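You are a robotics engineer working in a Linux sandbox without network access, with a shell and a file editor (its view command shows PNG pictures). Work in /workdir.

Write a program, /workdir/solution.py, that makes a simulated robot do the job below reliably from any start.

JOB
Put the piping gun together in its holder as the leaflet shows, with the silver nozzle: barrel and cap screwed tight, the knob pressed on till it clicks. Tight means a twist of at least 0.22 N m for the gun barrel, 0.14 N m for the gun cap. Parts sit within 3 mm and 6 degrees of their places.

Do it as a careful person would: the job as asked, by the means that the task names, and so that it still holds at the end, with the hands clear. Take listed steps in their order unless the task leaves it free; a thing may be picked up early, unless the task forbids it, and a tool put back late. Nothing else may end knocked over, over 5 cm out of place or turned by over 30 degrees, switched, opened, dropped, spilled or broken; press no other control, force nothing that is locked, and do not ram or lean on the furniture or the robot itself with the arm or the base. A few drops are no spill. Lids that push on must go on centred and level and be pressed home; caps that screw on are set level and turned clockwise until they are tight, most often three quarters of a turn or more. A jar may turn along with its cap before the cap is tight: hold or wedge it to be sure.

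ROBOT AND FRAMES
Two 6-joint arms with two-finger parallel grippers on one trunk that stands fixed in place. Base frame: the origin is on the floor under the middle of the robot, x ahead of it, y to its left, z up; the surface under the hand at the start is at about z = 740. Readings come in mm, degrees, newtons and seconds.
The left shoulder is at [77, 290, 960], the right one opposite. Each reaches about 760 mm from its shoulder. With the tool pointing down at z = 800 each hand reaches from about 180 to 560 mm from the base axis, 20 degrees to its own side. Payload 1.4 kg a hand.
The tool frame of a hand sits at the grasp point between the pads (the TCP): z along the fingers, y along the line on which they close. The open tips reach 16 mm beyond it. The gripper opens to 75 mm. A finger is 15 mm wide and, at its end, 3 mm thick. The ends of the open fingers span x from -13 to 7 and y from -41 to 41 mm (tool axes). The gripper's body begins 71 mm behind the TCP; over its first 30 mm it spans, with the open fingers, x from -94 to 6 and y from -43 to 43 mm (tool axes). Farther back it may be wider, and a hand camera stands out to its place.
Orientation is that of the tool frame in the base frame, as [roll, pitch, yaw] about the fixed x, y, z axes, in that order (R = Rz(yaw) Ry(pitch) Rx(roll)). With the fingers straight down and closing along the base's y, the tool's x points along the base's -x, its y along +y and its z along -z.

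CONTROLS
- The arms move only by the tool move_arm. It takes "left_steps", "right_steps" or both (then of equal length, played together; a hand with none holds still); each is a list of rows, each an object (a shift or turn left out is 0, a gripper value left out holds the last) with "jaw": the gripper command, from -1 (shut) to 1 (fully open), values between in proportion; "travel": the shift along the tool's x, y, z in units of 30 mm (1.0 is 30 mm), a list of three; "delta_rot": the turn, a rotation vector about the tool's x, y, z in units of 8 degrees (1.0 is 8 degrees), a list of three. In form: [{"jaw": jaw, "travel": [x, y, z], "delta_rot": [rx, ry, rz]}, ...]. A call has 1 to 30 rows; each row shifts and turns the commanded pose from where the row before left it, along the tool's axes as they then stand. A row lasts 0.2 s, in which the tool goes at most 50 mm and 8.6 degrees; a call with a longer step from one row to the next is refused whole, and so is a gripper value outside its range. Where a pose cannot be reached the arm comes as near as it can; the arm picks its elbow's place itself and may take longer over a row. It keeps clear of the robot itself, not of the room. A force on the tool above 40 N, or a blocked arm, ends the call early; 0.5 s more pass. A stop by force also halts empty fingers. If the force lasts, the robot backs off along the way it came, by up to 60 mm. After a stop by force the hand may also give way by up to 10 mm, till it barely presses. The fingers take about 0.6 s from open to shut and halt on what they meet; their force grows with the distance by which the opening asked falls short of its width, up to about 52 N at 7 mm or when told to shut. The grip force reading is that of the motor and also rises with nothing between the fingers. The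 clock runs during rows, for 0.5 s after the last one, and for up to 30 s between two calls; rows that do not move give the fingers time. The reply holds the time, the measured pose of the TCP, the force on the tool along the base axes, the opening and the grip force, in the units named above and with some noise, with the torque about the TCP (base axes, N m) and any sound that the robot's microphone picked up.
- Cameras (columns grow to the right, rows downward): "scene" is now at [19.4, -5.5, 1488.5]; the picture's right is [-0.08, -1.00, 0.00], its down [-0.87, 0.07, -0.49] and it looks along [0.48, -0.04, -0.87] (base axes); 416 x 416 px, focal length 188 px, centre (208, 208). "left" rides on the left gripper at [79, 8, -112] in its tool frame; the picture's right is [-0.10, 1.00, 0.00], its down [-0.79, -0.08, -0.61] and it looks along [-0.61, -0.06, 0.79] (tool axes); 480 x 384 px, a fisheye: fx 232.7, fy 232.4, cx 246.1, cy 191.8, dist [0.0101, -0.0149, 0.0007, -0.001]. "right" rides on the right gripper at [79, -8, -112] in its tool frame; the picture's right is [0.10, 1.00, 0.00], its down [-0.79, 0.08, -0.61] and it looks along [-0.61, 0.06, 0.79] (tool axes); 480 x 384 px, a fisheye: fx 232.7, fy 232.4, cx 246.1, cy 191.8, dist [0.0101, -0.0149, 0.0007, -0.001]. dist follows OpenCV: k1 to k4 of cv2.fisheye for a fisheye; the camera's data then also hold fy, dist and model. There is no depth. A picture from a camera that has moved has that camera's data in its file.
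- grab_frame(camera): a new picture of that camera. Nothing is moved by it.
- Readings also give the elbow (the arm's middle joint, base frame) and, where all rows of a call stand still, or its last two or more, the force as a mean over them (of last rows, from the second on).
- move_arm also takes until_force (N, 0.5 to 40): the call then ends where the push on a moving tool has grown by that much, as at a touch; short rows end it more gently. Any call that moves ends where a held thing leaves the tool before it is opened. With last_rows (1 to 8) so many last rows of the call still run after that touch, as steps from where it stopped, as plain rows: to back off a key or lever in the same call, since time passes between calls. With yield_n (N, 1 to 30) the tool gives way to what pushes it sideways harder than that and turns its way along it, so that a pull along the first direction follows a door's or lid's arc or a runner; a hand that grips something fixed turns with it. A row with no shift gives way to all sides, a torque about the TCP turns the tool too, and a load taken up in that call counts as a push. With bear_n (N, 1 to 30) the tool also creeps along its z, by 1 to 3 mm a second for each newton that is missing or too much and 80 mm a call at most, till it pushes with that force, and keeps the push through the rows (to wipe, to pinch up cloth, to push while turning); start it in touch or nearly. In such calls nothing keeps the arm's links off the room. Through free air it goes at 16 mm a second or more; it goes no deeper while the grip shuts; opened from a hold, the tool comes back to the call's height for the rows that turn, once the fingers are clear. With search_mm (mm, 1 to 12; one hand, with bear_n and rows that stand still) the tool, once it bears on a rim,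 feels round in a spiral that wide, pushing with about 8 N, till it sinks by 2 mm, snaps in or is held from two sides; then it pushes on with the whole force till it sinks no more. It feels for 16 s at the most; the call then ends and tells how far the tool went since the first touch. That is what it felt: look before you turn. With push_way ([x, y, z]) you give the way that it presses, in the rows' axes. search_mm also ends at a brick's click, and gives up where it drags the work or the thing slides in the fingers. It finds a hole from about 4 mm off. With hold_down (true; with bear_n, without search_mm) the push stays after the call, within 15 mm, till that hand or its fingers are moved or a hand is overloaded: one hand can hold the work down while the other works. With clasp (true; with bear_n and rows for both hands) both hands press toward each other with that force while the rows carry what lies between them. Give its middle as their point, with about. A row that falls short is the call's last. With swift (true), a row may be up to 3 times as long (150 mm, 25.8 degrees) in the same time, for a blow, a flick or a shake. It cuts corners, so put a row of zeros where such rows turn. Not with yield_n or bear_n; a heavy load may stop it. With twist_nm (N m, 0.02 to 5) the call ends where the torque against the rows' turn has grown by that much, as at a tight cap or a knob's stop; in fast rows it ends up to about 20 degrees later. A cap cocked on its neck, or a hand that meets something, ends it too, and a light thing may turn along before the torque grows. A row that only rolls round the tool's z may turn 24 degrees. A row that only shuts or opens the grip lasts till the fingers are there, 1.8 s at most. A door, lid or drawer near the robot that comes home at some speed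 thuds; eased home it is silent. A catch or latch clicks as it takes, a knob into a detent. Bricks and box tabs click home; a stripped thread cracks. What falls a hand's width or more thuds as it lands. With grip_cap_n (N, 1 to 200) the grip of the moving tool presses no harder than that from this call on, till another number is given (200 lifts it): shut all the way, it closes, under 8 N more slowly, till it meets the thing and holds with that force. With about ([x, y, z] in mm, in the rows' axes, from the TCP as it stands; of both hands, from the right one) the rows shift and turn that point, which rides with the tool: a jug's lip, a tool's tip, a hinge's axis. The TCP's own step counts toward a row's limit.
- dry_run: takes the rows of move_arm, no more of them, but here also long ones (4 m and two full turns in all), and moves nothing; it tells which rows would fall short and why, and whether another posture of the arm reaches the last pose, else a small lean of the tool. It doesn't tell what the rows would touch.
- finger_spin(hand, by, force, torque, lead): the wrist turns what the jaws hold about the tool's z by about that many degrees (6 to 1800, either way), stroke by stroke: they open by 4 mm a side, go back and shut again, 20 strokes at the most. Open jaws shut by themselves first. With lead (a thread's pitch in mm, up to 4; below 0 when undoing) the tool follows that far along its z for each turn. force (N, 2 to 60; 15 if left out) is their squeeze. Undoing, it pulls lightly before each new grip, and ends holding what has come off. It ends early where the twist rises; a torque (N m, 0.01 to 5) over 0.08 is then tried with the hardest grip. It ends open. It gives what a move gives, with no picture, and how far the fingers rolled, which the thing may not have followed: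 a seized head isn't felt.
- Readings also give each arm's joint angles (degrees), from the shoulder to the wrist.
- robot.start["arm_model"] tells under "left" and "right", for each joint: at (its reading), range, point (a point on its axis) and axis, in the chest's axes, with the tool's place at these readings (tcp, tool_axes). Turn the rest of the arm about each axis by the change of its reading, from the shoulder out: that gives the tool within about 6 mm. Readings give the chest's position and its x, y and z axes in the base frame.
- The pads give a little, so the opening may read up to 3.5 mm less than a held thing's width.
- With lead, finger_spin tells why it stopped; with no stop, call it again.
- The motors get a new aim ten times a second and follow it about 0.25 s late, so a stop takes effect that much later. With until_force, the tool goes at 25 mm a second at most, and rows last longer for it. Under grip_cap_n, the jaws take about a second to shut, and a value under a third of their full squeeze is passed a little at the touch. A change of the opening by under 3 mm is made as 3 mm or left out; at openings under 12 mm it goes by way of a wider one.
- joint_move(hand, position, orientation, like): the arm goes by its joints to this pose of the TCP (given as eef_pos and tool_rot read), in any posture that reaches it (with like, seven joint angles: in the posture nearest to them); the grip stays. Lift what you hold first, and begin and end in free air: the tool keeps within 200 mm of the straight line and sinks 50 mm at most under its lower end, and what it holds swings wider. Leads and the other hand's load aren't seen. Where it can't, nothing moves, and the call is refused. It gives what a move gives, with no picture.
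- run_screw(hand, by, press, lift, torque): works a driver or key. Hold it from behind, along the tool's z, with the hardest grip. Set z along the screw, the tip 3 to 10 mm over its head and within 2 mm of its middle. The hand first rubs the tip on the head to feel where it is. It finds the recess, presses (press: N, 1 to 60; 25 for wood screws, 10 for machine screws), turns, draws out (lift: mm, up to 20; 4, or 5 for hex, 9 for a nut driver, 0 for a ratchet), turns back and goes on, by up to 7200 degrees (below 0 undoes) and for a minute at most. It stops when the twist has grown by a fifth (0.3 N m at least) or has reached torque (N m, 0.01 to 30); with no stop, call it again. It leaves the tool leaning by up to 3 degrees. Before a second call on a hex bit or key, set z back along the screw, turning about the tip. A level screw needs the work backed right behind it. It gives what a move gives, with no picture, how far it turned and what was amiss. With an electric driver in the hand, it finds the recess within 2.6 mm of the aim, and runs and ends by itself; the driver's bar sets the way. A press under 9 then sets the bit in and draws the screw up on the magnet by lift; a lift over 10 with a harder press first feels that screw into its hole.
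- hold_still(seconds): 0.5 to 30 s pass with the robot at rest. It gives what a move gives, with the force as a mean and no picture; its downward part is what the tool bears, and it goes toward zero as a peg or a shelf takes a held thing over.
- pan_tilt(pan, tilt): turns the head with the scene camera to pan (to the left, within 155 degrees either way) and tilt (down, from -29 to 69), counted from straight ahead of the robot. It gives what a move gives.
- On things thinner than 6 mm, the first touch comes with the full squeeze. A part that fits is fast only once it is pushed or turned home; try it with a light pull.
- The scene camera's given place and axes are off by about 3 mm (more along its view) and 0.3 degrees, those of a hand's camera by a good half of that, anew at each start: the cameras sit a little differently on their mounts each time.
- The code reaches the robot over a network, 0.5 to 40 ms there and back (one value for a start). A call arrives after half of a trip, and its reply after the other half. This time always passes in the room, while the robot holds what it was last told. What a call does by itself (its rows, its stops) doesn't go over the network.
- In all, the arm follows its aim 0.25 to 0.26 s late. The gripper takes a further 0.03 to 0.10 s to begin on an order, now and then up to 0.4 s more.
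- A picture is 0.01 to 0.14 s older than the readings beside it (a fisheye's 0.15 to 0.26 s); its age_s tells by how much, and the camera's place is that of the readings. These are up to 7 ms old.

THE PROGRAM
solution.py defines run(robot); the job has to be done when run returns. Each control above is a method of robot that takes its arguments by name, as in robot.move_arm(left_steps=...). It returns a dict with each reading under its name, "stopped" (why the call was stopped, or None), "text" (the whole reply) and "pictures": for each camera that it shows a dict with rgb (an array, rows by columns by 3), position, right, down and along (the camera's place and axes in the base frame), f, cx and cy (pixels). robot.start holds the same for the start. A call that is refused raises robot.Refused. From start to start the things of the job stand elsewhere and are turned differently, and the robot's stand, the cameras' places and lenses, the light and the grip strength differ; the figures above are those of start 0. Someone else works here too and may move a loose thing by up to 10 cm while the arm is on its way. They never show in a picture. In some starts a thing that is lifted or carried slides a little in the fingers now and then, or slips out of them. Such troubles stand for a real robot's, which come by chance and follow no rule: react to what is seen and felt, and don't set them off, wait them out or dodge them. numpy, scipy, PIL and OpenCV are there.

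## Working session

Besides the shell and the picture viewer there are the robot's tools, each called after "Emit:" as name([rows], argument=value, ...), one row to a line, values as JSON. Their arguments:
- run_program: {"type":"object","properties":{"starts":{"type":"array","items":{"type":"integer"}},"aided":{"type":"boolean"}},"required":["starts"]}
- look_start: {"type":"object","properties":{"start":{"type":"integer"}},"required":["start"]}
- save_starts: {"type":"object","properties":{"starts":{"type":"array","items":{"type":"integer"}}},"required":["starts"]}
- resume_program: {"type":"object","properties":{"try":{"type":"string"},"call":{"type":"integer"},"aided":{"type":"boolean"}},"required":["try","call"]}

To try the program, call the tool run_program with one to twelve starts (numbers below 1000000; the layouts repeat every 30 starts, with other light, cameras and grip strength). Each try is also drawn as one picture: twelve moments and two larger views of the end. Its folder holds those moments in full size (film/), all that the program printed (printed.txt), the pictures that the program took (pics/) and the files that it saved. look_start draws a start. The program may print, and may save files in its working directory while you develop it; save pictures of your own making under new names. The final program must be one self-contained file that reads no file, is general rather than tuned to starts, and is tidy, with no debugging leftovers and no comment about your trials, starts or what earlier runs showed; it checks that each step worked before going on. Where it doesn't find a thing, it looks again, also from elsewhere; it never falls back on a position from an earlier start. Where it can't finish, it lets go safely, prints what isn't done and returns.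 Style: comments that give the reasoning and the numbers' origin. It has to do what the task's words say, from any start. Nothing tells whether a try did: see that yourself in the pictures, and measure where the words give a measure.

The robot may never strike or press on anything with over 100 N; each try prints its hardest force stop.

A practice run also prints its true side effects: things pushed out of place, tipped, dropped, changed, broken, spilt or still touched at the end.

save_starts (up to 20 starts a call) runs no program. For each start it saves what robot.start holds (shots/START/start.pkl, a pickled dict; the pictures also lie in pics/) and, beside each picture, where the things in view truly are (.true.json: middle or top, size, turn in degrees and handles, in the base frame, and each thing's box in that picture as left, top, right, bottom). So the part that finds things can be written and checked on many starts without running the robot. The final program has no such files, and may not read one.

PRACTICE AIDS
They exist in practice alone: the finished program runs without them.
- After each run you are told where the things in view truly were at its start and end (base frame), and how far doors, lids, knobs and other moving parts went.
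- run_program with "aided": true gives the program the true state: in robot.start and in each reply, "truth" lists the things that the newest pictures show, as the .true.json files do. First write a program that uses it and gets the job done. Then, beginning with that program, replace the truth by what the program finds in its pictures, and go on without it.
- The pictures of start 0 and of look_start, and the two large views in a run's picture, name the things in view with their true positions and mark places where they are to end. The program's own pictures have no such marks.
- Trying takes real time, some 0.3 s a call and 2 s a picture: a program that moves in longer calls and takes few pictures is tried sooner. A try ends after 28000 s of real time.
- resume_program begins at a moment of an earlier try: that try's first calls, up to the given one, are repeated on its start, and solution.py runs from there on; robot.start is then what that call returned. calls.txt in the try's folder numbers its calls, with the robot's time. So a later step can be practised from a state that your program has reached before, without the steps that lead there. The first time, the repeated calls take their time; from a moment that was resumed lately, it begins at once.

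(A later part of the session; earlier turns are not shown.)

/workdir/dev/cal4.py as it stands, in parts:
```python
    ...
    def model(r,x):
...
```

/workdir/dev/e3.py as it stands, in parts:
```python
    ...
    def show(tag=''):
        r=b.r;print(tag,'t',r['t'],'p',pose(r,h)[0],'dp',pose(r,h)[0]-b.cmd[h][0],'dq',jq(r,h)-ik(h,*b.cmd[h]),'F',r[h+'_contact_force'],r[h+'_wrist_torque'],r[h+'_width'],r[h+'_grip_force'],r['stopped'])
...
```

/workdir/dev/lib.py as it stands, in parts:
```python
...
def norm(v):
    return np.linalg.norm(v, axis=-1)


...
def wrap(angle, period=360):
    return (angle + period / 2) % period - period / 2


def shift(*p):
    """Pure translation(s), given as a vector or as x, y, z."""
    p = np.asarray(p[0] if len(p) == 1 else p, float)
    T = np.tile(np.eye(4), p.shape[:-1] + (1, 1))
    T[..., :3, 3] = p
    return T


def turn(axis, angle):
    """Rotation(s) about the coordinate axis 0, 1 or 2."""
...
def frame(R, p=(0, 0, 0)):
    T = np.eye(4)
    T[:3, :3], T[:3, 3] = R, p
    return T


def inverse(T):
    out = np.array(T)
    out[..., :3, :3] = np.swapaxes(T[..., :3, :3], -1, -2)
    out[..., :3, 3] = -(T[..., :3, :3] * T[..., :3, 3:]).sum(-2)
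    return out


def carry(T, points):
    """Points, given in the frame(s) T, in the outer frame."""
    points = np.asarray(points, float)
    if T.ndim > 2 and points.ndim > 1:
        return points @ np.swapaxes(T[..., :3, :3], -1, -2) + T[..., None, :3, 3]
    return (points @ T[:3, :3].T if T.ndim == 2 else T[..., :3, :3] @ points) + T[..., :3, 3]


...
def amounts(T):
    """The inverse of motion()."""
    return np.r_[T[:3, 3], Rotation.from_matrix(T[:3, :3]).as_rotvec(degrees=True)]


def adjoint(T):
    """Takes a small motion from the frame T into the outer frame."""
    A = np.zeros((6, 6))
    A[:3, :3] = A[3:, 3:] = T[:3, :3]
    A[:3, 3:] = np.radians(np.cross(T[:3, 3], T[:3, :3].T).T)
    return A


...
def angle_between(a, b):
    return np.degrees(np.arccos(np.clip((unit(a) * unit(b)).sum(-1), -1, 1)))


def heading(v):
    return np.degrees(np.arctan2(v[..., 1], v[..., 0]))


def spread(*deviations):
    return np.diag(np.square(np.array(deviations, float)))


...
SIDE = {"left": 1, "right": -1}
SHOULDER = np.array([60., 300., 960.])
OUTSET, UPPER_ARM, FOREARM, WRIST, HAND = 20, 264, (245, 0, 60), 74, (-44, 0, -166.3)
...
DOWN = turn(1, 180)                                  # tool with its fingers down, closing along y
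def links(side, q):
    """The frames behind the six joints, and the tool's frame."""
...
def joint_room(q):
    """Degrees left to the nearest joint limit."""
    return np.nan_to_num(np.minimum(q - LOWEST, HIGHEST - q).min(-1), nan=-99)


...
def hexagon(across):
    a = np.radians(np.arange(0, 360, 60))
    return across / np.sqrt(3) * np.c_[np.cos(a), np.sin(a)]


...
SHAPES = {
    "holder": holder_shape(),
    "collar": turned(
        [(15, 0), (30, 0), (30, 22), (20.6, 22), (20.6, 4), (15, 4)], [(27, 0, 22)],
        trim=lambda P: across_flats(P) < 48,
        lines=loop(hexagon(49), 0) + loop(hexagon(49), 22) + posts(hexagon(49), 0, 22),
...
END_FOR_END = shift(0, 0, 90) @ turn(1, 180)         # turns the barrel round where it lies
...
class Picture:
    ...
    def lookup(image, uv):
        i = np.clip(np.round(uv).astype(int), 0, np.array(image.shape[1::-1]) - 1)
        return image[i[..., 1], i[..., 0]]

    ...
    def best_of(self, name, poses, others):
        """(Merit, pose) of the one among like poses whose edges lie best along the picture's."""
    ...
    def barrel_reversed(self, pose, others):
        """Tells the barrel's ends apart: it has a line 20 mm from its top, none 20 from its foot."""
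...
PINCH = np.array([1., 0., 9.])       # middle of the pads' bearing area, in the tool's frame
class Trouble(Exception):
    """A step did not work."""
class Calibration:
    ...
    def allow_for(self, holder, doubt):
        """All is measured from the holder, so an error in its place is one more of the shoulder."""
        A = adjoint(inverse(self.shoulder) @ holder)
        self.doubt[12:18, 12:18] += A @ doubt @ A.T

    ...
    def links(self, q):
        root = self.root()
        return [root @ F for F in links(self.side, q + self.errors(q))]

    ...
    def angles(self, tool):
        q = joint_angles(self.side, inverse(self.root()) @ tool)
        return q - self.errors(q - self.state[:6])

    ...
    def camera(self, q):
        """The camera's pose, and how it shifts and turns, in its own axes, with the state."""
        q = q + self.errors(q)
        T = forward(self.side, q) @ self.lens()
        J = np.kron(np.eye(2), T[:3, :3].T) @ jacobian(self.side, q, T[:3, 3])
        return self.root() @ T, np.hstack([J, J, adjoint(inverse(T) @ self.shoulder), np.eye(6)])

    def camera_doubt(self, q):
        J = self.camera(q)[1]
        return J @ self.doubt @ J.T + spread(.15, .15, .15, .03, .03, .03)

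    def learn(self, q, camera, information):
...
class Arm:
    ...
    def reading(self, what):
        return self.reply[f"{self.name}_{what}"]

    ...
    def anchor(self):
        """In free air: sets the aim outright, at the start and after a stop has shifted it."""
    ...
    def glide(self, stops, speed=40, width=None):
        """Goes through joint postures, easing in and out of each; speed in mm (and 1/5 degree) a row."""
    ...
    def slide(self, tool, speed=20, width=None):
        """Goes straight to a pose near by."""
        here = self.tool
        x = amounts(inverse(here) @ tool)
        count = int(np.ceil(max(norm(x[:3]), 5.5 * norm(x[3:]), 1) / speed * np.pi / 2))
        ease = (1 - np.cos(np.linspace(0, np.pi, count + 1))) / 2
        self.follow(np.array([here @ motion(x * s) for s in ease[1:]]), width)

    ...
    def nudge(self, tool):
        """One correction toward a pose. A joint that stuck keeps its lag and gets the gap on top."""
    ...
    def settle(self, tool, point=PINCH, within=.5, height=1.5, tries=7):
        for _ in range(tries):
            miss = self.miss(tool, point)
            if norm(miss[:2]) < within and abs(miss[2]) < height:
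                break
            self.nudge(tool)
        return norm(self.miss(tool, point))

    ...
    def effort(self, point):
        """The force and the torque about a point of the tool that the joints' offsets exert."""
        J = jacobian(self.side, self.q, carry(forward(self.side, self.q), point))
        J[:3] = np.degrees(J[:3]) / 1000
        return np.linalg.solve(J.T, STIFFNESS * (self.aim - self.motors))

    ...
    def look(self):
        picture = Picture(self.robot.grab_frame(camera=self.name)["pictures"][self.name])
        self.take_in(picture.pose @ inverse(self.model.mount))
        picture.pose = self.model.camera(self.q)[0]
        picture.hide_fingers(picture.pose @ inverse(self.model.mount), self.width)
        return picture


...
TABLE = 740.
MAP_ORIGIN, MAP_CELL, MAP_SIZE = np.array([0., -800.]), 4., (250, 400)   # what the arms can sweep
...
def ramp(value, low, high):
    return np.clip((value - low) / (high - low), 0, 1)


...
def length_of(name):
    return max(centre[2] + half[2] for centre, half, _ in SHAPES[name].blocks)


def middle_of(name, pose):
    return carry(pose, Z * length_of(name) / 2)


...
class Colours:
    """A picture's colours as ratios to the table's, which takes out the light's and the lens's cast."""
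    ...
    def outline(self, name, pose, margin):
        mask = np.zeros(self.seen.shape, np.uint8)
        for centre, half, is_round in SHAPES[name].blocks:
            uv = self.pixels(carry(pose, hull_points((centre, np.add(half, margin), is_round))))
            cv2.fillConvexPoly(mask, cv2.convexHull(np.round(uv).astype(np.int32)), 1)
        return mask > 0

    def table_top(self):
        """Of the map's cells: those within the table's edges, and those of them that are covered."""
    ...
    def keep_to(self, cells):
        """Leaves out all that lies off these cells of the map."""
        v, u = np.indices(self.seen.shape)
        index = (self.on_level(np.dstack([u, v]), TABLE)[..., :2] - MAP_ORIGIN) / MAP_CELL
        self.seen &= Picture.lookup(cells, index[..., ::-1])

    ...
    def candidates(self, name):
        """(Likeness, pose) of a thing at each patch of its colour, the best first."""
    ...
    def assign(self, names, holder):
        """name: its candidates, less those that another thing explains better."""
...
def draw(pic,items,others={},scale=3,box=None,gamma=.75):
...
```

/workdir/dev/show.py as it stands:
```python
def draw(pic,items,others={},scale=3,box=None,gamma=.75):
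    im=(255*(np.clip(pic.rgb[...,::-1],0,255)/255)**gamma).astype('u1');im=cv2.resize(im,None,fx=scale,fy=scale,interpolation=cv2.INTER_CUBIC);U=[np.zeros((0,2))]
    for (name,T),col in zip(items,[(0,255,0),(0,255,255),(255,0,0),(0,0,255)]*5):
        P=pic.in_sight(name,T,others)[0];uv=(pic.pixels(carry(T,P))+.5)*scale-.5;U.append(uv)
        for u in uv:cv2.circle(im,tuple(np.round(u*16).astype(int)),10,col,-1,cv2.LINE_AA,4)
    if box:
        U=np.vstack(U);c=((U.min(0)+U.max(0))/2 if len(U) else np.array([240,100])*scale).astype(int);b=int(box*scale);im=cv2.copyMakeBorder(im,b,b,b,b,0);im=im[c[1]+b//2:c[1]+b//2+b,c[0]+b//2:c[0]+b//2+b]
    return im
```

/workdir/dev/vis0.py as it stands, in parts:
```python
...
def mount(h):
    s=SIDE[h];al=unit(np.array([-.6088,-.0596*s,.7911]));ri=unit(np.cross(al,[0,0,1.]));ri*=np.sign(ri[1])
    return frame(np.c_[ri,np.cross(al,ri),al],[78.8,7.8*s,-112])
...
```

```bash
cd /workdir
cat > src/70_bench.py <<'E'


# ---------------------------------------------------------------- free space

# Balls (x, y, z, radius) in the tool's frame. A finger's y counts outward from its pad.
FINGER_BALLS = np.array([(6, 1.5, 15, 1.5), (-1, 1.5, 15, 1.5), (3, 2, 6, 4), (-7, 2, 5, 4),
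                         (1, 3, -6, 6), (-14, 3, -6, 6), (-1, 5, -22, 8), (-23, 5, -22, 9),
                         (-5, 11, -48, 13), (-26, 11, -46, 13), (-46, 11, -56, 13)], float)
BODY_BALLS = np.array([(x, y, -87, 18) for x in (-78, -55, -33, -10) for y in (-27, 0, 27)]
                      + [(-44, 0, z, 47) for z in (-125, -165, -205)]
                      + [(20, 0, -130, 22), (52, 0, -128, 20)], float)
CAMERA_RADIUS, LINK_RADIUS = 24, 45
MAST = (shift(0, 0, 1120), (40, 40, 380), True)      # carries the head


class Bench:
    """Where things are: the known ones by name and pose, all else as two maps of covered ground."""

    def __init__(self):
        self.places = {}
        self.open_cells = None       # cells of the map on which a part may lie
        self.clutter = []            # (distance to the nearest covered cell, height)

    def map_clutter(self, low, tall):
        self.low, self.tall = low, tall
        # The nozzle block and the mill's small parts are some 40 mm high, the leaflets 270.
        self.clutter = [(ndimage.distance_transform_edt(~cells) * MAP_CELL, TABLE + height)
                        for cells, height in ((low, 42), (tall, 270)) if cells.any()]

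    def distances(self, points):
        """name: the distance of each point from that thing."""
        found = {"table": points[..., 2] - TABLE}
        index = (points[..., 1::-1] - MAP_ORIGIN[::-1]) / MAP_CELL
        for k, (aside, top) in enumerate(self.clutter):
            found[k] = np.hypot(Picture.lookup(aside, index), np.maximum(points[..., 2] - top, 0))
        blocks = [(name, pose @ shift(centre), half, is_round) for name, pose in self.places.items()
                  for centre, half, is_round in SHAPES[name].blocks]
        for name, pose, half, is_round in blocks + [("mast", *MAST)]:
            P = np.abs(carry(inverse(pose), points))
            if is_round:
                P[..., 0], P[..., 1] = np.hypot(P[..., 0], P[..., 1]), 0
            found[name] = np.minimum(found.get(name, np.inf), norm(np.maximum(P - half, 0)))
        return found

    def room(self, arm, q, width, near=(), load=None):
        """The arm's clearance in each posture. Fingers and load may touch the things in near."""
        frames = arm.model.links(q)
        close = [(FINGER_BALLS + [0, width / 2, 0, 0]) * [1, s, 1, 1] for s in (-1, 1)]
        if load is not None:
            name, held = load
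            for centre, (r, _, h), _ in SHAPES[name].blocks:
                for z in np.linspace(-h, h, int(h / 10) + 2):
                    ring = np.c_[hexagon(r * np.sqrt(3)), np.full(6, z)] + centre
                    close.append(np.c_[carry(held, ring), np.full(6, 2)])
        close = np.vstack(close)
        balls = np.vstack([close, BODY_BALLS, [*carry(arm.model.mount, -10 * Z), CAMERA_RADIUS]])
        forearm = carry(frames[2], np.linspace(.4, 1, 3)[:, None] * FOREARM)
        points = np.concatenate([carry(frames[-1], balls[:, :3]), forearm], -2)
        radii = np.r_[balls[:, 3], [LINK_RADIUS] * 3]
        return np.min([(d - radii)[..., len(close) * (name in near):].min(-1)
                       for name, d in self.distances(points).items()], 0)

    def costs(self, arm, tools, rise, width, near=(), load=None, least=2):
        """How awkward it is to work at each of these poses, coming down by rise; inf if impossible."""
        q = np.array([arm.model.angles(shift(0, 0, z) @ tools)
                      for z in np.linspace(0, rise, int(np.ceil(rise / 30)) + 1)])
        reach, cost = joint_room(q).min(0), np.full(len(tools), np.inf)
        ok = reach > 3
        if ok.any():
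            q = q[:, ok]
            room = self.room(arm, q, width, near, load).min(0)
            cost[ok] = np.where(room < least, np.inf,
                                2 * ramp(reach[ok], 18, 3) ** 2 + 4 * ramp(room, least + 22, least) ** 2
                                + (q[0, :, 5] / 90) ** 2 + ((q[0, :, 4] - 90) / 45) ** 2
                                + ramp(q[0, :, 0], 30, 70))      # reaching across the robot's middle
        return cost

    def route(self, arm, goal, width):
        """Postures that lead to the goal with 25 mm to spare, or as much as its ends have."""
        load = (arm.holds, arm.held) if arm.holds else None
        ends = np.array([arm.q, goal])
        ends_at, ends_room = arm.model.tool(ends)[:, :3, 3], self.room(arm, ends, width, load=load)

        def is_free(q, margin):
            away = norm(arm.model.tool(q)[..., None, :3, 3] - ends_at)
            need = np.minimum((np.minimum(ends_room, margin) - 1 + .25 * away).min(-1), margin)
            return (self.room(arm, q, width, load=load) >= need) & (joint_room(q) > 0)

        def leg(a, b):
            return np.linspace(a, b, int(np.abs(b - a).max() / 2) + 2)

        rng = np.random.default_rng(0)
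        for margin in (25, 12):
            if is_free(leg(*ends), margin).all():
                return [goal]
            # Detours: raise the arm, by its shoulder and elbow mostly, at one or two places.
            t = np.sort(rng.uniform(-.1, 1.1, (400, 2, 1)), 1)
            detour = rng.uniform(0, 1, (400, 1, 1)) * (
                rng.normal(0, 1, (400, 2, 6)) * (10, 10, 12, 18, 12, 12) + (0, -18, -8, 0, 0, 0))
            vias = ends[0] + t * (goal - ends[0]) + detour
            vias[:200, 1] = vias[:200, 0] = vias[:200].mean(1)
            vias = vias[is_free(vias, margin + 8).all(1)]
            paths = np.concatenate([np.broadcast_to(ends[0], (len(vias), 1, 6)), vias,
                                    np.broadcast_to(goal, (len(vias), 1, 6))], 1)
            lengths = norm(np.diff(paths, axis=1) * (1, 1, 1, .6, .5, .3)).sum(1)
            for path in paths[np.argsort(lengths)[:120]]:
                if all(is_free(leg(a, b), margin).all() for a, b in zip(path, path[1:])):
                    return [b for a, b in zip(path, path[1:]) if np.any(a != b)]
        raise Trouble("no free way for the arm")
E
cat > src/80_job.py <<'E'


# ---------------------------------------------------------------- the job

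@dataclass
class Part:
    width: float         # between the pads
    hold: float          # z at which it is pinched
    pitches: tuple       # leans of the fingers against its axis, the best first
    entry: float         # its z over the table as it first meets the gun
    seat: float          # its z over the table when it is home
    squeeze: float       # N


# In the leaflet's order.
PARTS = {
    "collar": Part(49, 19.5, (20, 30, 10, 40, 0), 57.7, 48.7, 25),
    "nozzle": Part(39, 32, (20, 30, 10, 40, 0), 70.7, 21.6, 20),
    "barrel": Part(40, 62, (60, 55, 70, 80, -55, -50, 90, -60, -45), 70.7, 54.5, 40),
    "plunger": Part(12, 118, (35, 45, 25, 55, 15, 65), 144.5, 58.5, 40),
    "cap": Part(52, 12.5, (25, 35, 15, 45), 193, 130, 40),
    "sleeve": Part(23, 13, (25, 35, 15, 45), 193, 148, 25),
    "knob": Part(34, 15, (25, 35, 15, 45), 193, 180, 50),
}
PARKED = np.array([-50., 0, 100, 70, 90, 0])     # out to the side, clear of the head's view


def grip(hold, pitch):
    """The tool's pose in a part's frame."""
    return shift(0, 0, hold) @ turn(1, -pitch) @ DOWN @ shift(-PINCH)


def spins(name):
    """Turns about its axis that leave a part looking the same."""
    return turn(2, np.arange(0, 360, 60 if name == "collar" else 10))


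def opening(name):
    return min(75, PARTS[name].width + 22)


def world_doubt(pose, about, *deviations):
    """A covariance given in the base's axes about a point, in the thing's own frame."""
    A = adjoint(inverse(pose) @ shift(about))
    return A @ spread(*deviations) @ A.T


def grid(reach, step, first=X, second=Y):
    d = np.arange(-reach, reach + step / 2, step)
    return shift((d[:, None, None] * first + d[:, None] * second).reshape(-1, 3))


class Job:
    def __init__(self, robot):
        self.robot = robot
        self.arms = [Arm(robot, name) for name in SIDE]
        self.bench = Bench()
        self.places = self.bench.places
        self.done = []
        self.rng = np.random.default_rng(0)

    # ---- moving

    def travel(self, arm, goal, width=None):
        """Takes an arm round all obstacles to a posture or a pose; the other one makes way first."""
        for other in self.arms:
            if other is not arm:
                self.park(other)
        self.move(arm, goal if goal.ndim == 1 else arm.model.angles(goal), width)

    def move(self, arm, goal, width=None):
        arm.anchor()
        arm.glide(self.bench.route(arm, goal, max(arm.width, width or 0)), width=width)

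    def park(self, arm):
        if np.abs(arm.q - PARKED).max() > 3:
            self.move(arm, PARKED)

    # ---- seeing

    def overview(self):
        for arm in self.arms:
            self.park(arm)
        return Colours(Picture(self.robot.grab_frame(camera="scene")["pictures"]["scene"]))

    def first_survey(self):
        for arm in self.arms:                # nothing is known yet, but the way out is level and high
            arm.anchor()
            arm.glide([PARKED])
        self.robot.pan_tilt(pan=0, tilt=56)
        view = self.overview()
        top, covered = view.table_top()
        # Only the leaflets and the mill's body are over 130 mm across both ways.
        tall = cv2.morphologyEx(covered.astype(np.uint8), cv2.MORPH_OPEN, np.ones((33, 33)))
        tall = ndimage.binary_dilation(tall, iterations=4) & covered
        self.bench.open_cells = top & ~tall
        view.keep_to(self.bench.open_cells)
        found = view.candidates("holder")
        if not found or found[0][0] < .7:
            raise Trouble("the holder is not in sight")
        holder = view.picture.fit("holder", found[0][1], spread(3, 3, .1, .01, .01, 6), {},
                                  reaches=(1.5,) * 3).pose
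        self.places["holder"] = holder = shift(*holder[:2, 3], TABLE) @ turn(2, heading(holder[:3, 0]))
        for arm in self.arms:
            arm.model.allow_for(holder, spread(4, 4, 1, .2, .2, 1))
        self.sort_out(view)
        for name, pose in self.places.items():
            covered &= ~Picture.lookup(view.outline(name, pose, 9), view.cell_pixels)
        self.bench.map_clutter(ndimage.binary_opening(covered & ~tall, iterations=2), tall)

    def sort_out(self, view):
        for name in ("holder", *self.done):
            view.seen &= ~view.outline(name, self.places[name], 3)
        loose = [name for name in PARTS if name not in self.done]
        for name, found in view.assign(loose, self.places["holder"]).items():
            self.places[name] = found[0][1]

    def viewpoints(self, arm, target, spot, count, tilt=0):
        """Tool poses with the target near a spot (mean, scatter) of the tool's frame."""
        azimuth = heading(target - SHOULDER * [1, arm.side, 1])
        yaw, pitch, roll = self.rng.uniform((-80, -5, -tilt), (80, 45, tilt), (count, 3)).T
        return (shift(target) @ turn(2, azimuth + yaw) @ turn(0, roll) @ turn(1, -pitch) @ DOWN
                @ shift(-np.add(spot[0], self.rng.uniform(-1, 1, (count, 3)) * spot[1])))

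    def check_on_holder(self, arm, picture, others, search=False):
        """Corrects the arm's calibration, and with it the picture's pose, by the holder in it."""
        holder, start = self.places["holder"], None
        if search:
            a = np.arange(-13, 13.1)
            sweep = (turn(0, a)[:, None] @ turn(1, a)).reshape(-1, 4, 4)
            start = max((picture.best_of("holder", picture.pose @ turn(2, roll) @ sweep
                                         @ inverse(picture.pose) @ holder, others)
                         for roll in (-6, -3, 0, 3, 6)), key=lambda item: item[0])[1]
        A = adjoint(inverse(holder) @ picture.pose)
        fit = picture.fit("holder", holder, 4 * A @ arm.model.camera_doubt(arm.q) @ A.T, others, start,
                          (6, 4, 3, 2, 2, 1.5) if search else (4, 3, 2, 1.5))
        if fit.score < .45:
            return False
        A = adjoint(inverse(fit.pose) @ picture.pose)
        arm.model.learn(arm.q, holder @ inverse(fit.pose) @ picture.pose, A.T @ fit.information @ A)
        picture.pose = arm.model.camera(arm.q)[0]
        return True

    def calibrate(self, arm):
        """Looks at the holder from six sides, each the one that the arm is least sure of."""
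        target, good = carry(self.places["holder"], 35 * Z), 0
        for _ in range(12):
            spot = ((5, 0, 150), (10, 10, 20)) if good == 0 else ((15, 0, 135), (30, 55, 45))
            tools = self.viewpoints(arm, target, spot, 80, tilt=20 * (good > 0))
            cost = self.bench.costs(arm, tools, 0, 75, least=45 if good < 2 else 25)
            postures = arm.model.angles(tools)
            for k in np.flatnonzero(cost < np.inf) if good else ():
                cost[k] = .3 * cost[k] - np.log(np.linalg.det(arm.model.camera_doubt(postures[k])))
            if cost.min() == np.inf:
                continue
            self.travel(arm, postures[cost.argmin()], 75)
            good += self.check_on_holder(arm, arm.look(), self.places, search=True)
            if good == 6:
                return
        raise Trouble(f"the {arm.name} hand's camera does not make out the holder")

    def find_on_table(self, picture, name, reach):
        """Fits a loose part near its last known place."""
        guess = self.places[name]
        middle = middle_of(name, guess)
        lying = abs(guess[2, 2]) < .7
        turns = range(-12, 13, 4) if lying else range(-30, 30, 6) if name == "collar" else (0,)
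        start = max((picture.best_of(name, grid(reach, 2) @ shift(middle) @ turn(2, a)
                                     @ shift(-middle) @ guess, self.places)
                     for a in (turns if reach > 10 else (0,))), key=lambda item: item[0])[1]
        doubt = world_doubt(start, middle_of(name, start), 5, 5, .7, .3, .3, 8)
        return picture.fit(name, start, doubt, self.places, reaches=(4, 3, 2, 2, 1.5))

    def inspect(self, name):
        """Measures a loose part from close by."""
        target = middle_of(name, self.places[name])
        options = []
        for arm in self.arms:
            tools = self.viewpoints(arm, target, ((15, 0, 85 + .6 * length_of(name)), (5, 5, 15)), 60)
            cost = self.bench.costs(arm, tools, 0, 75, least=20)
            sight = np.linspace(carry(tools, arm.model.mount[:3, 3]), target, 12)
            gap = np.min([d for n, d in self.bench.distances(sight).items()
                          if n not in (name, "table")], (0, 1))
            cost += 4 * ramp(gap, 35, 0) + norm(target - SHOULDER * [1, arm.side, 1]) / 100
            options.append((cost.min(), arm, tools[cost.argmin()]))
        cost, arm, tool = min(options, key=lambda item: item[0])
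        if cost == np.inf:
            raise Trouble(f"no hand can get a look at the {name}")
        self.travel(arm, tool, 75)
        picture = arm.look()
        fit = self.find_on_table(picture, name, 22)
        if fit.score < .4:
            raise Trouble(f"the {name} is not where it was seen")
        if name == "barrel":
            is_reversed = picture.barrel_reversed(fit.pose, self.places)
            if is_reversed is None:
                raise Trouble("the barrel's ends cannot be told apart")
            if is_reversed:
                fit = picture.fit(name, fit.pose @ END_FOR_END, spread(1, 1, 1, .5, .5, .5), self.places)
        self.places[name] = fit.pose

    def measure_load(self, arm, picture):
        """Updates the held part's pose in the hand."""
        name, lens = arm.holds, arm.model.lens()
        tool = picture.pose @ inverse(lens)
        A = adjoint(inverse(arm.held) @ shift(PINCH))
        fit = picture.fit(name, tool @ arm.held, A @ spread(1, 1.5, 1, 1.5, 2, 1.5) @ A.T, {})
        arm.held = inverse(tool) @ fit.pose
        return fit

    # ---- picking

    def home(self, name, z=None):
        return self.places["holder"] @ shift(0, 0, PARTS[name].seat if z is None else z)

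    def place_costs(self, arm, name, held):
        """Tool poses that hold the part at its entry, and what it costs to put it home from each."""
        part = PARTS[name]
        lowest = 49 if name == "nozzle" else part.seat
        tools = self.home(name, lowest) @ spins(name) @ inverse(held)
        return tools, self.bench.costs(arm, tools, part.entry + 20 - lowest, part.width + 12,
                                       ("holder", name, *self.done))

    def pick_costs(self, arm, name, pitch):
        pose = self.places[name]
        if abs(pose[2, 2]) < .7:             # lying: the fingers close level, or nearly
            level = pose @ turn(2, heading(pose[2, :2]))
            poses = level @ turn(2, np.array([0, -12, 12, 180, 168, 192]))
        else:
            poses = pose @ spins(name)
        tools = poses @ grip(PARTS[name].hold, pitch)
        return tools, (self.bench.costs(arm, tools, 45, opening(name), (name, "table"))
                       + 3 * np.abs(tools[:, 2, 1]))

    def choose_grip(self, name):
        options = []
        for arm in self.arms:
            for rank, pitch in enumerate(PARTS[name].pitches):
                tools, cost = self.pick_costs(arm, name, pitch)
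                if cost.min() < np.inf:
                    place = self.place_costs(arm, name, inverse(grip(PARTS[name].hold, pitch)))[1]
                    options.append((cost.min() + place.min() + .25 * rank, arm, tools[cost.argmin()]))
        cost, arm, tool = min(options, key=lambda item: item[0], default=(np.inf, None, None))
        if cost == np.inf:
            raise Trouble(f"no grip takes the {name} to the holder")
        return arm, tool

    def pick(self, arm, name, tool):
        part, before = PARTS[name], self.places[name]
        self.travel(arm, shift(0, 0, 45) @ tool, opening(name))
        fit = self.find_on_table(arm.look(), name, 6)
        if fit.score < .4:
            raise Trouble(f"the {name} has gone")
        self.places[name] = fit.pose
        tool = shift(middle_of(name, fit.pose) - middle_of(name, before)) @ tool
        arm.slide(shift(0, 0, 25) @ tool)
        arm.slide(shift(0, 0, 3) @ tool, speed=10)
        arm.settle(tool, within=.7, height=1)
        arm.play([arm.aim] * 6, 0, grip_cap_n=part.squeeze)
        held = inverse(arm.tool) @ self.places.pop(name)
        arm.holds, arm.held = name, shift(-Y * carry(held, Z * part.hold)[1]) @ held
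        arm.slide(shift(0, 0, 45) @ arm.tool)
        if abs(arm.width - part.width) > 5:
            raise Trouble(f"the {name} is not held right")
        self.measure_load(arm, arm.look())

    # ---- placing

    def tool_for(self, arm, goal):
        """The tool's pose that puts the held part's axis on the goal's, with the least turn."""
        spin = heading((inverse(goal) @ arm.load)[:3, 0])
        if arm.holds == "collar":
            spin -= wrap(spin, 60)
        return goal @ turn(2, spin) @ inverse(arm.held)

    def line_up(self, arm, name):
        part = PARTS[name]
        tools, cost = self.place_costs(arm, name, arm.held)
        if cost.min() == np.inf:
            raise Trouble(f"the {name} cannot be brought home as it is held")
        tool = tools[cost.argmin()]
        self.travel(arm, shift(0, 0, TABLE + part.entry + 20 - (tool @ arm.held)[2, 3]) @ tool)
        for gap in (10, 5):
            arm.settle(self.tool_for(arm, self.home(name, part.entry + gap)), arm.held[:3, 3], .8, 2, 3)
            picture = arm.look()
            self.check_on_holder(arm, picture, {**self.places, name: arm.load})
            self.measure_load(arm, picture)
        arm.settle(self.tool_for(arm, self.home(name, part.entry + 3)), arm.held[:3, 3], .4)

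    def height(self, arm):
        return arm.load[2, 3] - TABLE

    def lower(self, arm, to, step=2.5):
        """Lets the held part down along the gun's axis until it is there or something stops it."""
        tool, stuck = self.tool_for(arm, self.home(arm.holds, 0)), 0
        while self.height(arm) > to + .5 and stuck < 3:
            before = self.height(arm)
            arm.nudge(shift(0, 0, max(to - .5, before - step)) @ tool)
            stuck = stuck + 1 if self.height(arm) > before - .3 else 0
        return self.height(arm)

    def let_go(self, arm, rise):
        name = arm.holds
        arm.nudge(arm.tool)
        arm.aim_known and arm.play([arm.q] * 2)
        self.places[name], arm.holds = arm.load, None
        arm.play([arm.aim] * 5, np.linspace(arm.width + 3, PARTS[name].width + 14, 5), grip_cap_n=200)
        arm.slide(shift(0, 0, rise) @ arm.tool)
E
cat > dev/hooks.py <<'E'


# ======== dev hooks
import pickle,time,os
np.set_printoptions(precision=2,suppress=True,linewidth=220)
LOG=[];CUR={'n':0,'t':0,'arm':None,'truth':None}
TRUE=dict(collar='gun collar',nozzle='round nozzle',barrel='gun barrel',plunger='gun plunger',cap='gun cap',sleeve='dose sleeve',knob='gun knob')
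def say(*a): print('[%d %.0f]'%(CUR['n'],CUR['t']),*[('%.2f'%x if isinstance(x,float) else x) for x in a],flush=True)
class Spy:
    def __init__(s,r): s._r=r;s.start=r.start;s.Refused=r.Refused
    def __getattr__(s,k):
        f=getattr(s._r,k)
        def g(**kw):
            r=f(**kw);CUR['n']+=1;CUR['t']=r.get('t',CUR['t'])
            if k=='grab_frame':CUR['truth']=r.get('truth');CUR['pic']=r['pictures'][kw['camera']]
            x={a:b for a,b in r.items() if not a.startswith(('left_','right_','chest','head','right joints','left joints')) and a not in('t','text','pictures','truth','stopped')}
            if x or r.get('stopped'):say('!!',k,r.get('stopped'),x)
            elif k=='move_arm' and not r['text'].startswith('t:'):say('!! text',r['text'].split('\nt:')[0][:300])
            return r
        return g
def truth_of(name):
    t=CUR['truth'];t=t['things'] if isinstance(t,dict) and 'things' in t else t
    for x in t or ():
        if x['name']==TRUE.get(name):return '%s yaw %s tilt %s'%(x['centre'],x['yaw'],x['tilt'])
    return ''
_fit=Picture.fit
def fit(s,name,guess,doubt,others,*a,**k):
    f=_fit(s,name,guess,doubt,others,*a,**k)
    if s.dist is not None:
        d=amounts(inverse(guess)@f.pose)
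        say('  fit',name,f.score,'d',d,'mid',middle_of(name,f.pose).round(1),'tilt %.1f'%angle_between(f.pose[:3,2],Z),truth_of(name))
        im=draw(s,[(name,f.pose)],others,2,200);cv2.putText(im,'%d %s %.2f'%(CUR['n'],name,f.score),(4,16),0,.55,(0,255,255),1);cv2.imwrite('f%04d_%s.jpg'%(CUR['n'],name),im)
        LOG.append(dict(kind='fit',n=CUR['n'],name=name,guess=guess,doubt=doubt,others=dict(others),pose=f.pose,score=f.score,cam=s.pose,pic=CUR['pic'],usable=np.packbits(s.usable)))
    return f
Picture.fit=fit
_play=Arm.play
def play(s,aims,width=None,**k):
    try:_play(s,aims,width,**k)
    finally:
        T=s.load if s.holds else s.tool@shift(PINCH);H=CUR.get('job') and CUR['job'].places.get('holder')
        LOG.append(dict(kind='move',n=CUR['n'],t=CUR['t'],arm=s.name,q=s.q,aim=s.aim,tool=s.tool,holds=s.holds,held=s.held,F=s.reading('contact_force'),M=s.reading('wrist_torque'),w=s.width))
        if H is not None and H is not False and s.holds and norm((inverse(H)@T)[:2,3])<15:
            L=inverse(H)@T;e=s.effort(T[:3,3]*0+s.held[:3,3])
            say('   .',s.holds,L[:3,3].round(1),'tilt',np.degrees(L[:2,2]).round(1),'spin %.1f'%heading(L[:3,0]),'eff',e[:3].round(1),e[3:].round(2),'F',s.reading('contact_force'),'Mz',s.reading('wrist_torque')[2],'w',s.width,s.reading('grip_force'))
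Arm.play=play
def traced(cls,names):
    for n in names:
        if hasattr(cls,n):
            def mk(f,n):
                def g(s,*a,**k):
                    say('>',n,*[x.name if isinstance(x,Arm) else x for x in a if isinstance(x,(str,Arm,int,float))])
                    try:return f(s,*a,**k)
                    except Trouble as e:say('<',n,'TROUBLE',e);raise
                return g
            setattr(cls,n,mk(getattr(cls,n),n))
traced(Job,'first_survey survey calibrate inspect choose_grip pick line_up lower let_go screw press verify regrip set_down'.split())
_init=Job.__init__
def init(s,r):_init(s,r);CUR['job']=s
Job.__init__=init
_run=run
def run(robot):
    t0=time.process_time()
    try:_run(Spy(robot))
    finally:
        say('cpu',time.process_time()-t0);j=CUR['job']
        pickle.dump(dict(log=LOG,bench=j.bench.__dict__,models=[a.model.__dict__ for a in j.arms]),open('log.pkl','wb'))
E
cat > exp/e6.py <<'E'
def run(robot):
    j=Job(robot);j.first_survey()
    for a in j.arms:j.calibrate(a);say(a.model.state)
    for name in('collar','nozzle','barrel'):
        j.inspect(name);arm,tool=j.choose_grip(name);say(arm.name,'pitch',angle_between(tool[:3,2],-j.places[name][:3,2]),arm.model.angles(tool))
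        j.pick(arm,name,tool);j.line_up(arm,name);z=j.lower(arm,49 if name=='nozzle' else PARTS[name].seat-2)
        j.let_go(arm,60);j.places[name]=j.home(name) if name!='barrel' else j.places[name];j.done.append(name)
        p=arm.look();p.fit(name,j.places[name],spread(1,1,2,1,1,3),j.places)
E
cat > build.sh <<'E'
#!/bin/bash
# usage: build.sh [exp file | final]
cd /workdir
cat src/[1-8]*.py dev/show.py > dev/lib.py
if [ "$1" = final ]; then cat src/*.py > solution.py
elif [ -n "$1" ]; then cat src/[0-8]*.py $1 dev/show.py dev/hooks.py > solution.py
else cat src/*.py dev/show.py dev/hooks.py > solution.py; fi
python -c "import solution"
E
chmod +x build.sh; ./build.sh exp/e6.py
```

```text
(no output)
```

Emit:
run_program(starts=[0], aided=true)

```text
start 0: the program ran to its end; ended at 264 s after 154 calls; force stops 0; side effects: none; picture: runs/010_start0/film.png
truly, at the start (base frame, mm): gun collar middle [531.0, 153.0, 752.0], turned -13.0 degrees; round nozzle middle [599.0, 1.0, 757.0], turned -54.0 degrees; gun plunger middle [312.0, -96.0, 807.0], turned -128.0 degrees; dose sleeve middle [398.0, -134.0, 751.0], turned -141.0 degrees; gun barrel middle [290.0, 85.0, 760.0], turned -85.0 degrees; gun cap middle [374.0, -243.0, 749.0], turned 12.0 degrees; gun knob middle [538.0, -53.0, 752.0], turned -97.0 degrees; star nozzle middle [425.0, 154.0, 762.0], turned -90.0 degrees; nozzle block middle [425.0, 190.0, 750.0], turned -90.0 degrees; mill crank middle [340.0, 490.0, 749.0], turned 0.0 degrees
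truly, at the end (base frame, mm): gun collar middle [435.0, 0.0, 802.0], turned -30.0 degrees; gun plunger middle [312.0, -96.0, 807.0], turned -128.0 degrees; dose sleeve middle [398.0, -134.0, 751.0], turned -141.0 degrees; gun barrel middle [435.0, 0.0, 849.0], turned 142.0 degrees; gun cap middle [374.0, -243.0, 749.0], turned 12.0 degrees; gun knob middle [538.0, -53.0, 752.0], turned -97.0 degrees; leaflet middle [766.0, -77.0, 873.0], turned -88.0 degrees
, -1.1] Mz 0.00 w 39.50 36.10
[138 248]    . barrel [-1.4  1.3 75.3] tilt [ 0.3 -0.4] spin -39.8 eff [0.6 0.1 0.5] [-0.06  0.03 -0.09] F [0.2, -0.6, -2.5] Mz 0.03 w 39.50 36.00
[139 248] !! grab_frame None {'taken': ''}
[139 248]   fit holder 0.89 d [-0.26 -0.16  0.89 -0.03  0.03 -0.01] mid [439.9  -7.7 769.7] tilt 0.0 
[139 248]   fit barrel 0.78 d [-0.11 -0.06  0.04  0.04 -0.06  0.  ] mid [440.   -7.3 860.5] tilt 0.5 [435.0, 0.0, 863.0] yaw 141.0 tilt 0
[140 250]    . barrel [-0.2 -0.1 73.7] tilt [ 0. -0.] spin -39.8 eff [ 0.2  1.1 -2.6] [-0.73 -0.55 -0.18] F [0.6, -1.3, -0.1] Mz -0.01 w 39.50 35.80
[140 250] > lower left 52.50
[141 250]    . barrel [-0.9  0.2 69.8] tilt [ 0.1 -0.1] spin -39.9 eff [ 0.3  0.9 -1.6] [-0.5  -0.32 -0.15] F [-1.2, -0.8, 0.2] Mz 0.02 w 39.50 36.00
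[142 252]    . barrel [ 0.4 -0.3 68.4] tilt [-0.1  0.2] spin -39.9 eff [ 0.1  0.3 -2.8] [-0.58 -0.56 -0.04] F [-1.2, 0.9, 1.4] Mz 0.06 w 39.50 35.90
[143 252]    . barrel [ 1.5 -1.2 68.9] tilt [-0.5  0.4] spin -39.8 eff [ 0.5 -0.9 -2.9] [-0.31 -0.42  0.08] F [-1.7, 1.3, 2.4] Mz -0.04 w 39.50 35.70
[144 253]    . barrel [-1.8  1.6 61.5] tilt [ 0.7 -0.4] spin -39.6 eff [ 0.9 -0.6 -0.4] [ 0.05  0.06 -0.04] F [-0.2, 0.6, -1.9] Mz 0.00 w 39.50 36.20
[145 254]    . barrel [-0.5  0.8 61.2] tilt [ 0.2 -0.2] spin -39.6 eff [ 0.9 -1.1 -6.4] [-0.89 -1.09 -0.04] F [-0.4, 1.1, 2.6] Mz 0.08 w 39.50 36.20
[146 255]    . barrel [ 0.5  0.1 60.8] tilt [-0.2  0.2] spin -39.6 eff [ 2.5 -2.  -7.6] [-0.84 -0.94 -0.13] F [-5.4, 5.2, 6.2] Mz 0.06 w 39.50 36.10
[147 256]    . barrel [-0.1 -0.4 60.6] tilt [-0.2  0.1] spin -39.7 eff [ 6.2 -3.8 -9.5] [-0.81 -0.6  -0.35] F [-4.5, 5.0, 5.7] Mz 0.01 w 39.50 36.10
[148 257]    . barrel [ 2.  -2.2 61.1] tilt [-0.8  0.6] spin -39.8 eff [ 6.8 -3.8 -7.7] [-0.43 -0.05 -0.44] F [-5.7, 3.9, 6.3] Mz 0.04 w 39.50 35.50
[149 258]    . barrel [ 1.5 -2.7 61.5] tilt [-0.3  0.4] spin -40.1 eff [0.5 1.1 1.7] [ 0.13  0.44 -0.3 ] F [-4.7, 3.6, 3.6] Mz -0.02 w 39.50 35.80
[149 258] > let_go left 60
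[150 259]    . barrel [ 1.9 -3.  62. ] tilt [-0.5  0.5] spin -40.1 eff [0.8 0.9 2. ] [ 0.23  0.56 -0.31] F [-2.7, 2.2, 1.3] Mz 0.08 w 39.50 36.20
[151 260]    . barrel [ 1.9 -2.9 62.1] tilt [-0.5  0.5] spin -40.0 eff [0.  0.1 0. ] [-0.    0.   -0.02] F [-0.4, -0.4, 0.7] Mz 0.00 w 39.50 35.70
[154 264] !! grab_frame None {'taken': ''}
[154 264]   fit barrel 0.77 d [-2.97  0.95 -0.28  0.38  1.39 -0.  ] mid [440.7  -8.4 846.7] tilt 0.7 [435.0, 0.0, 849.0] yaw 142.0 tilt 0
[154 264] cpu 9.45
```

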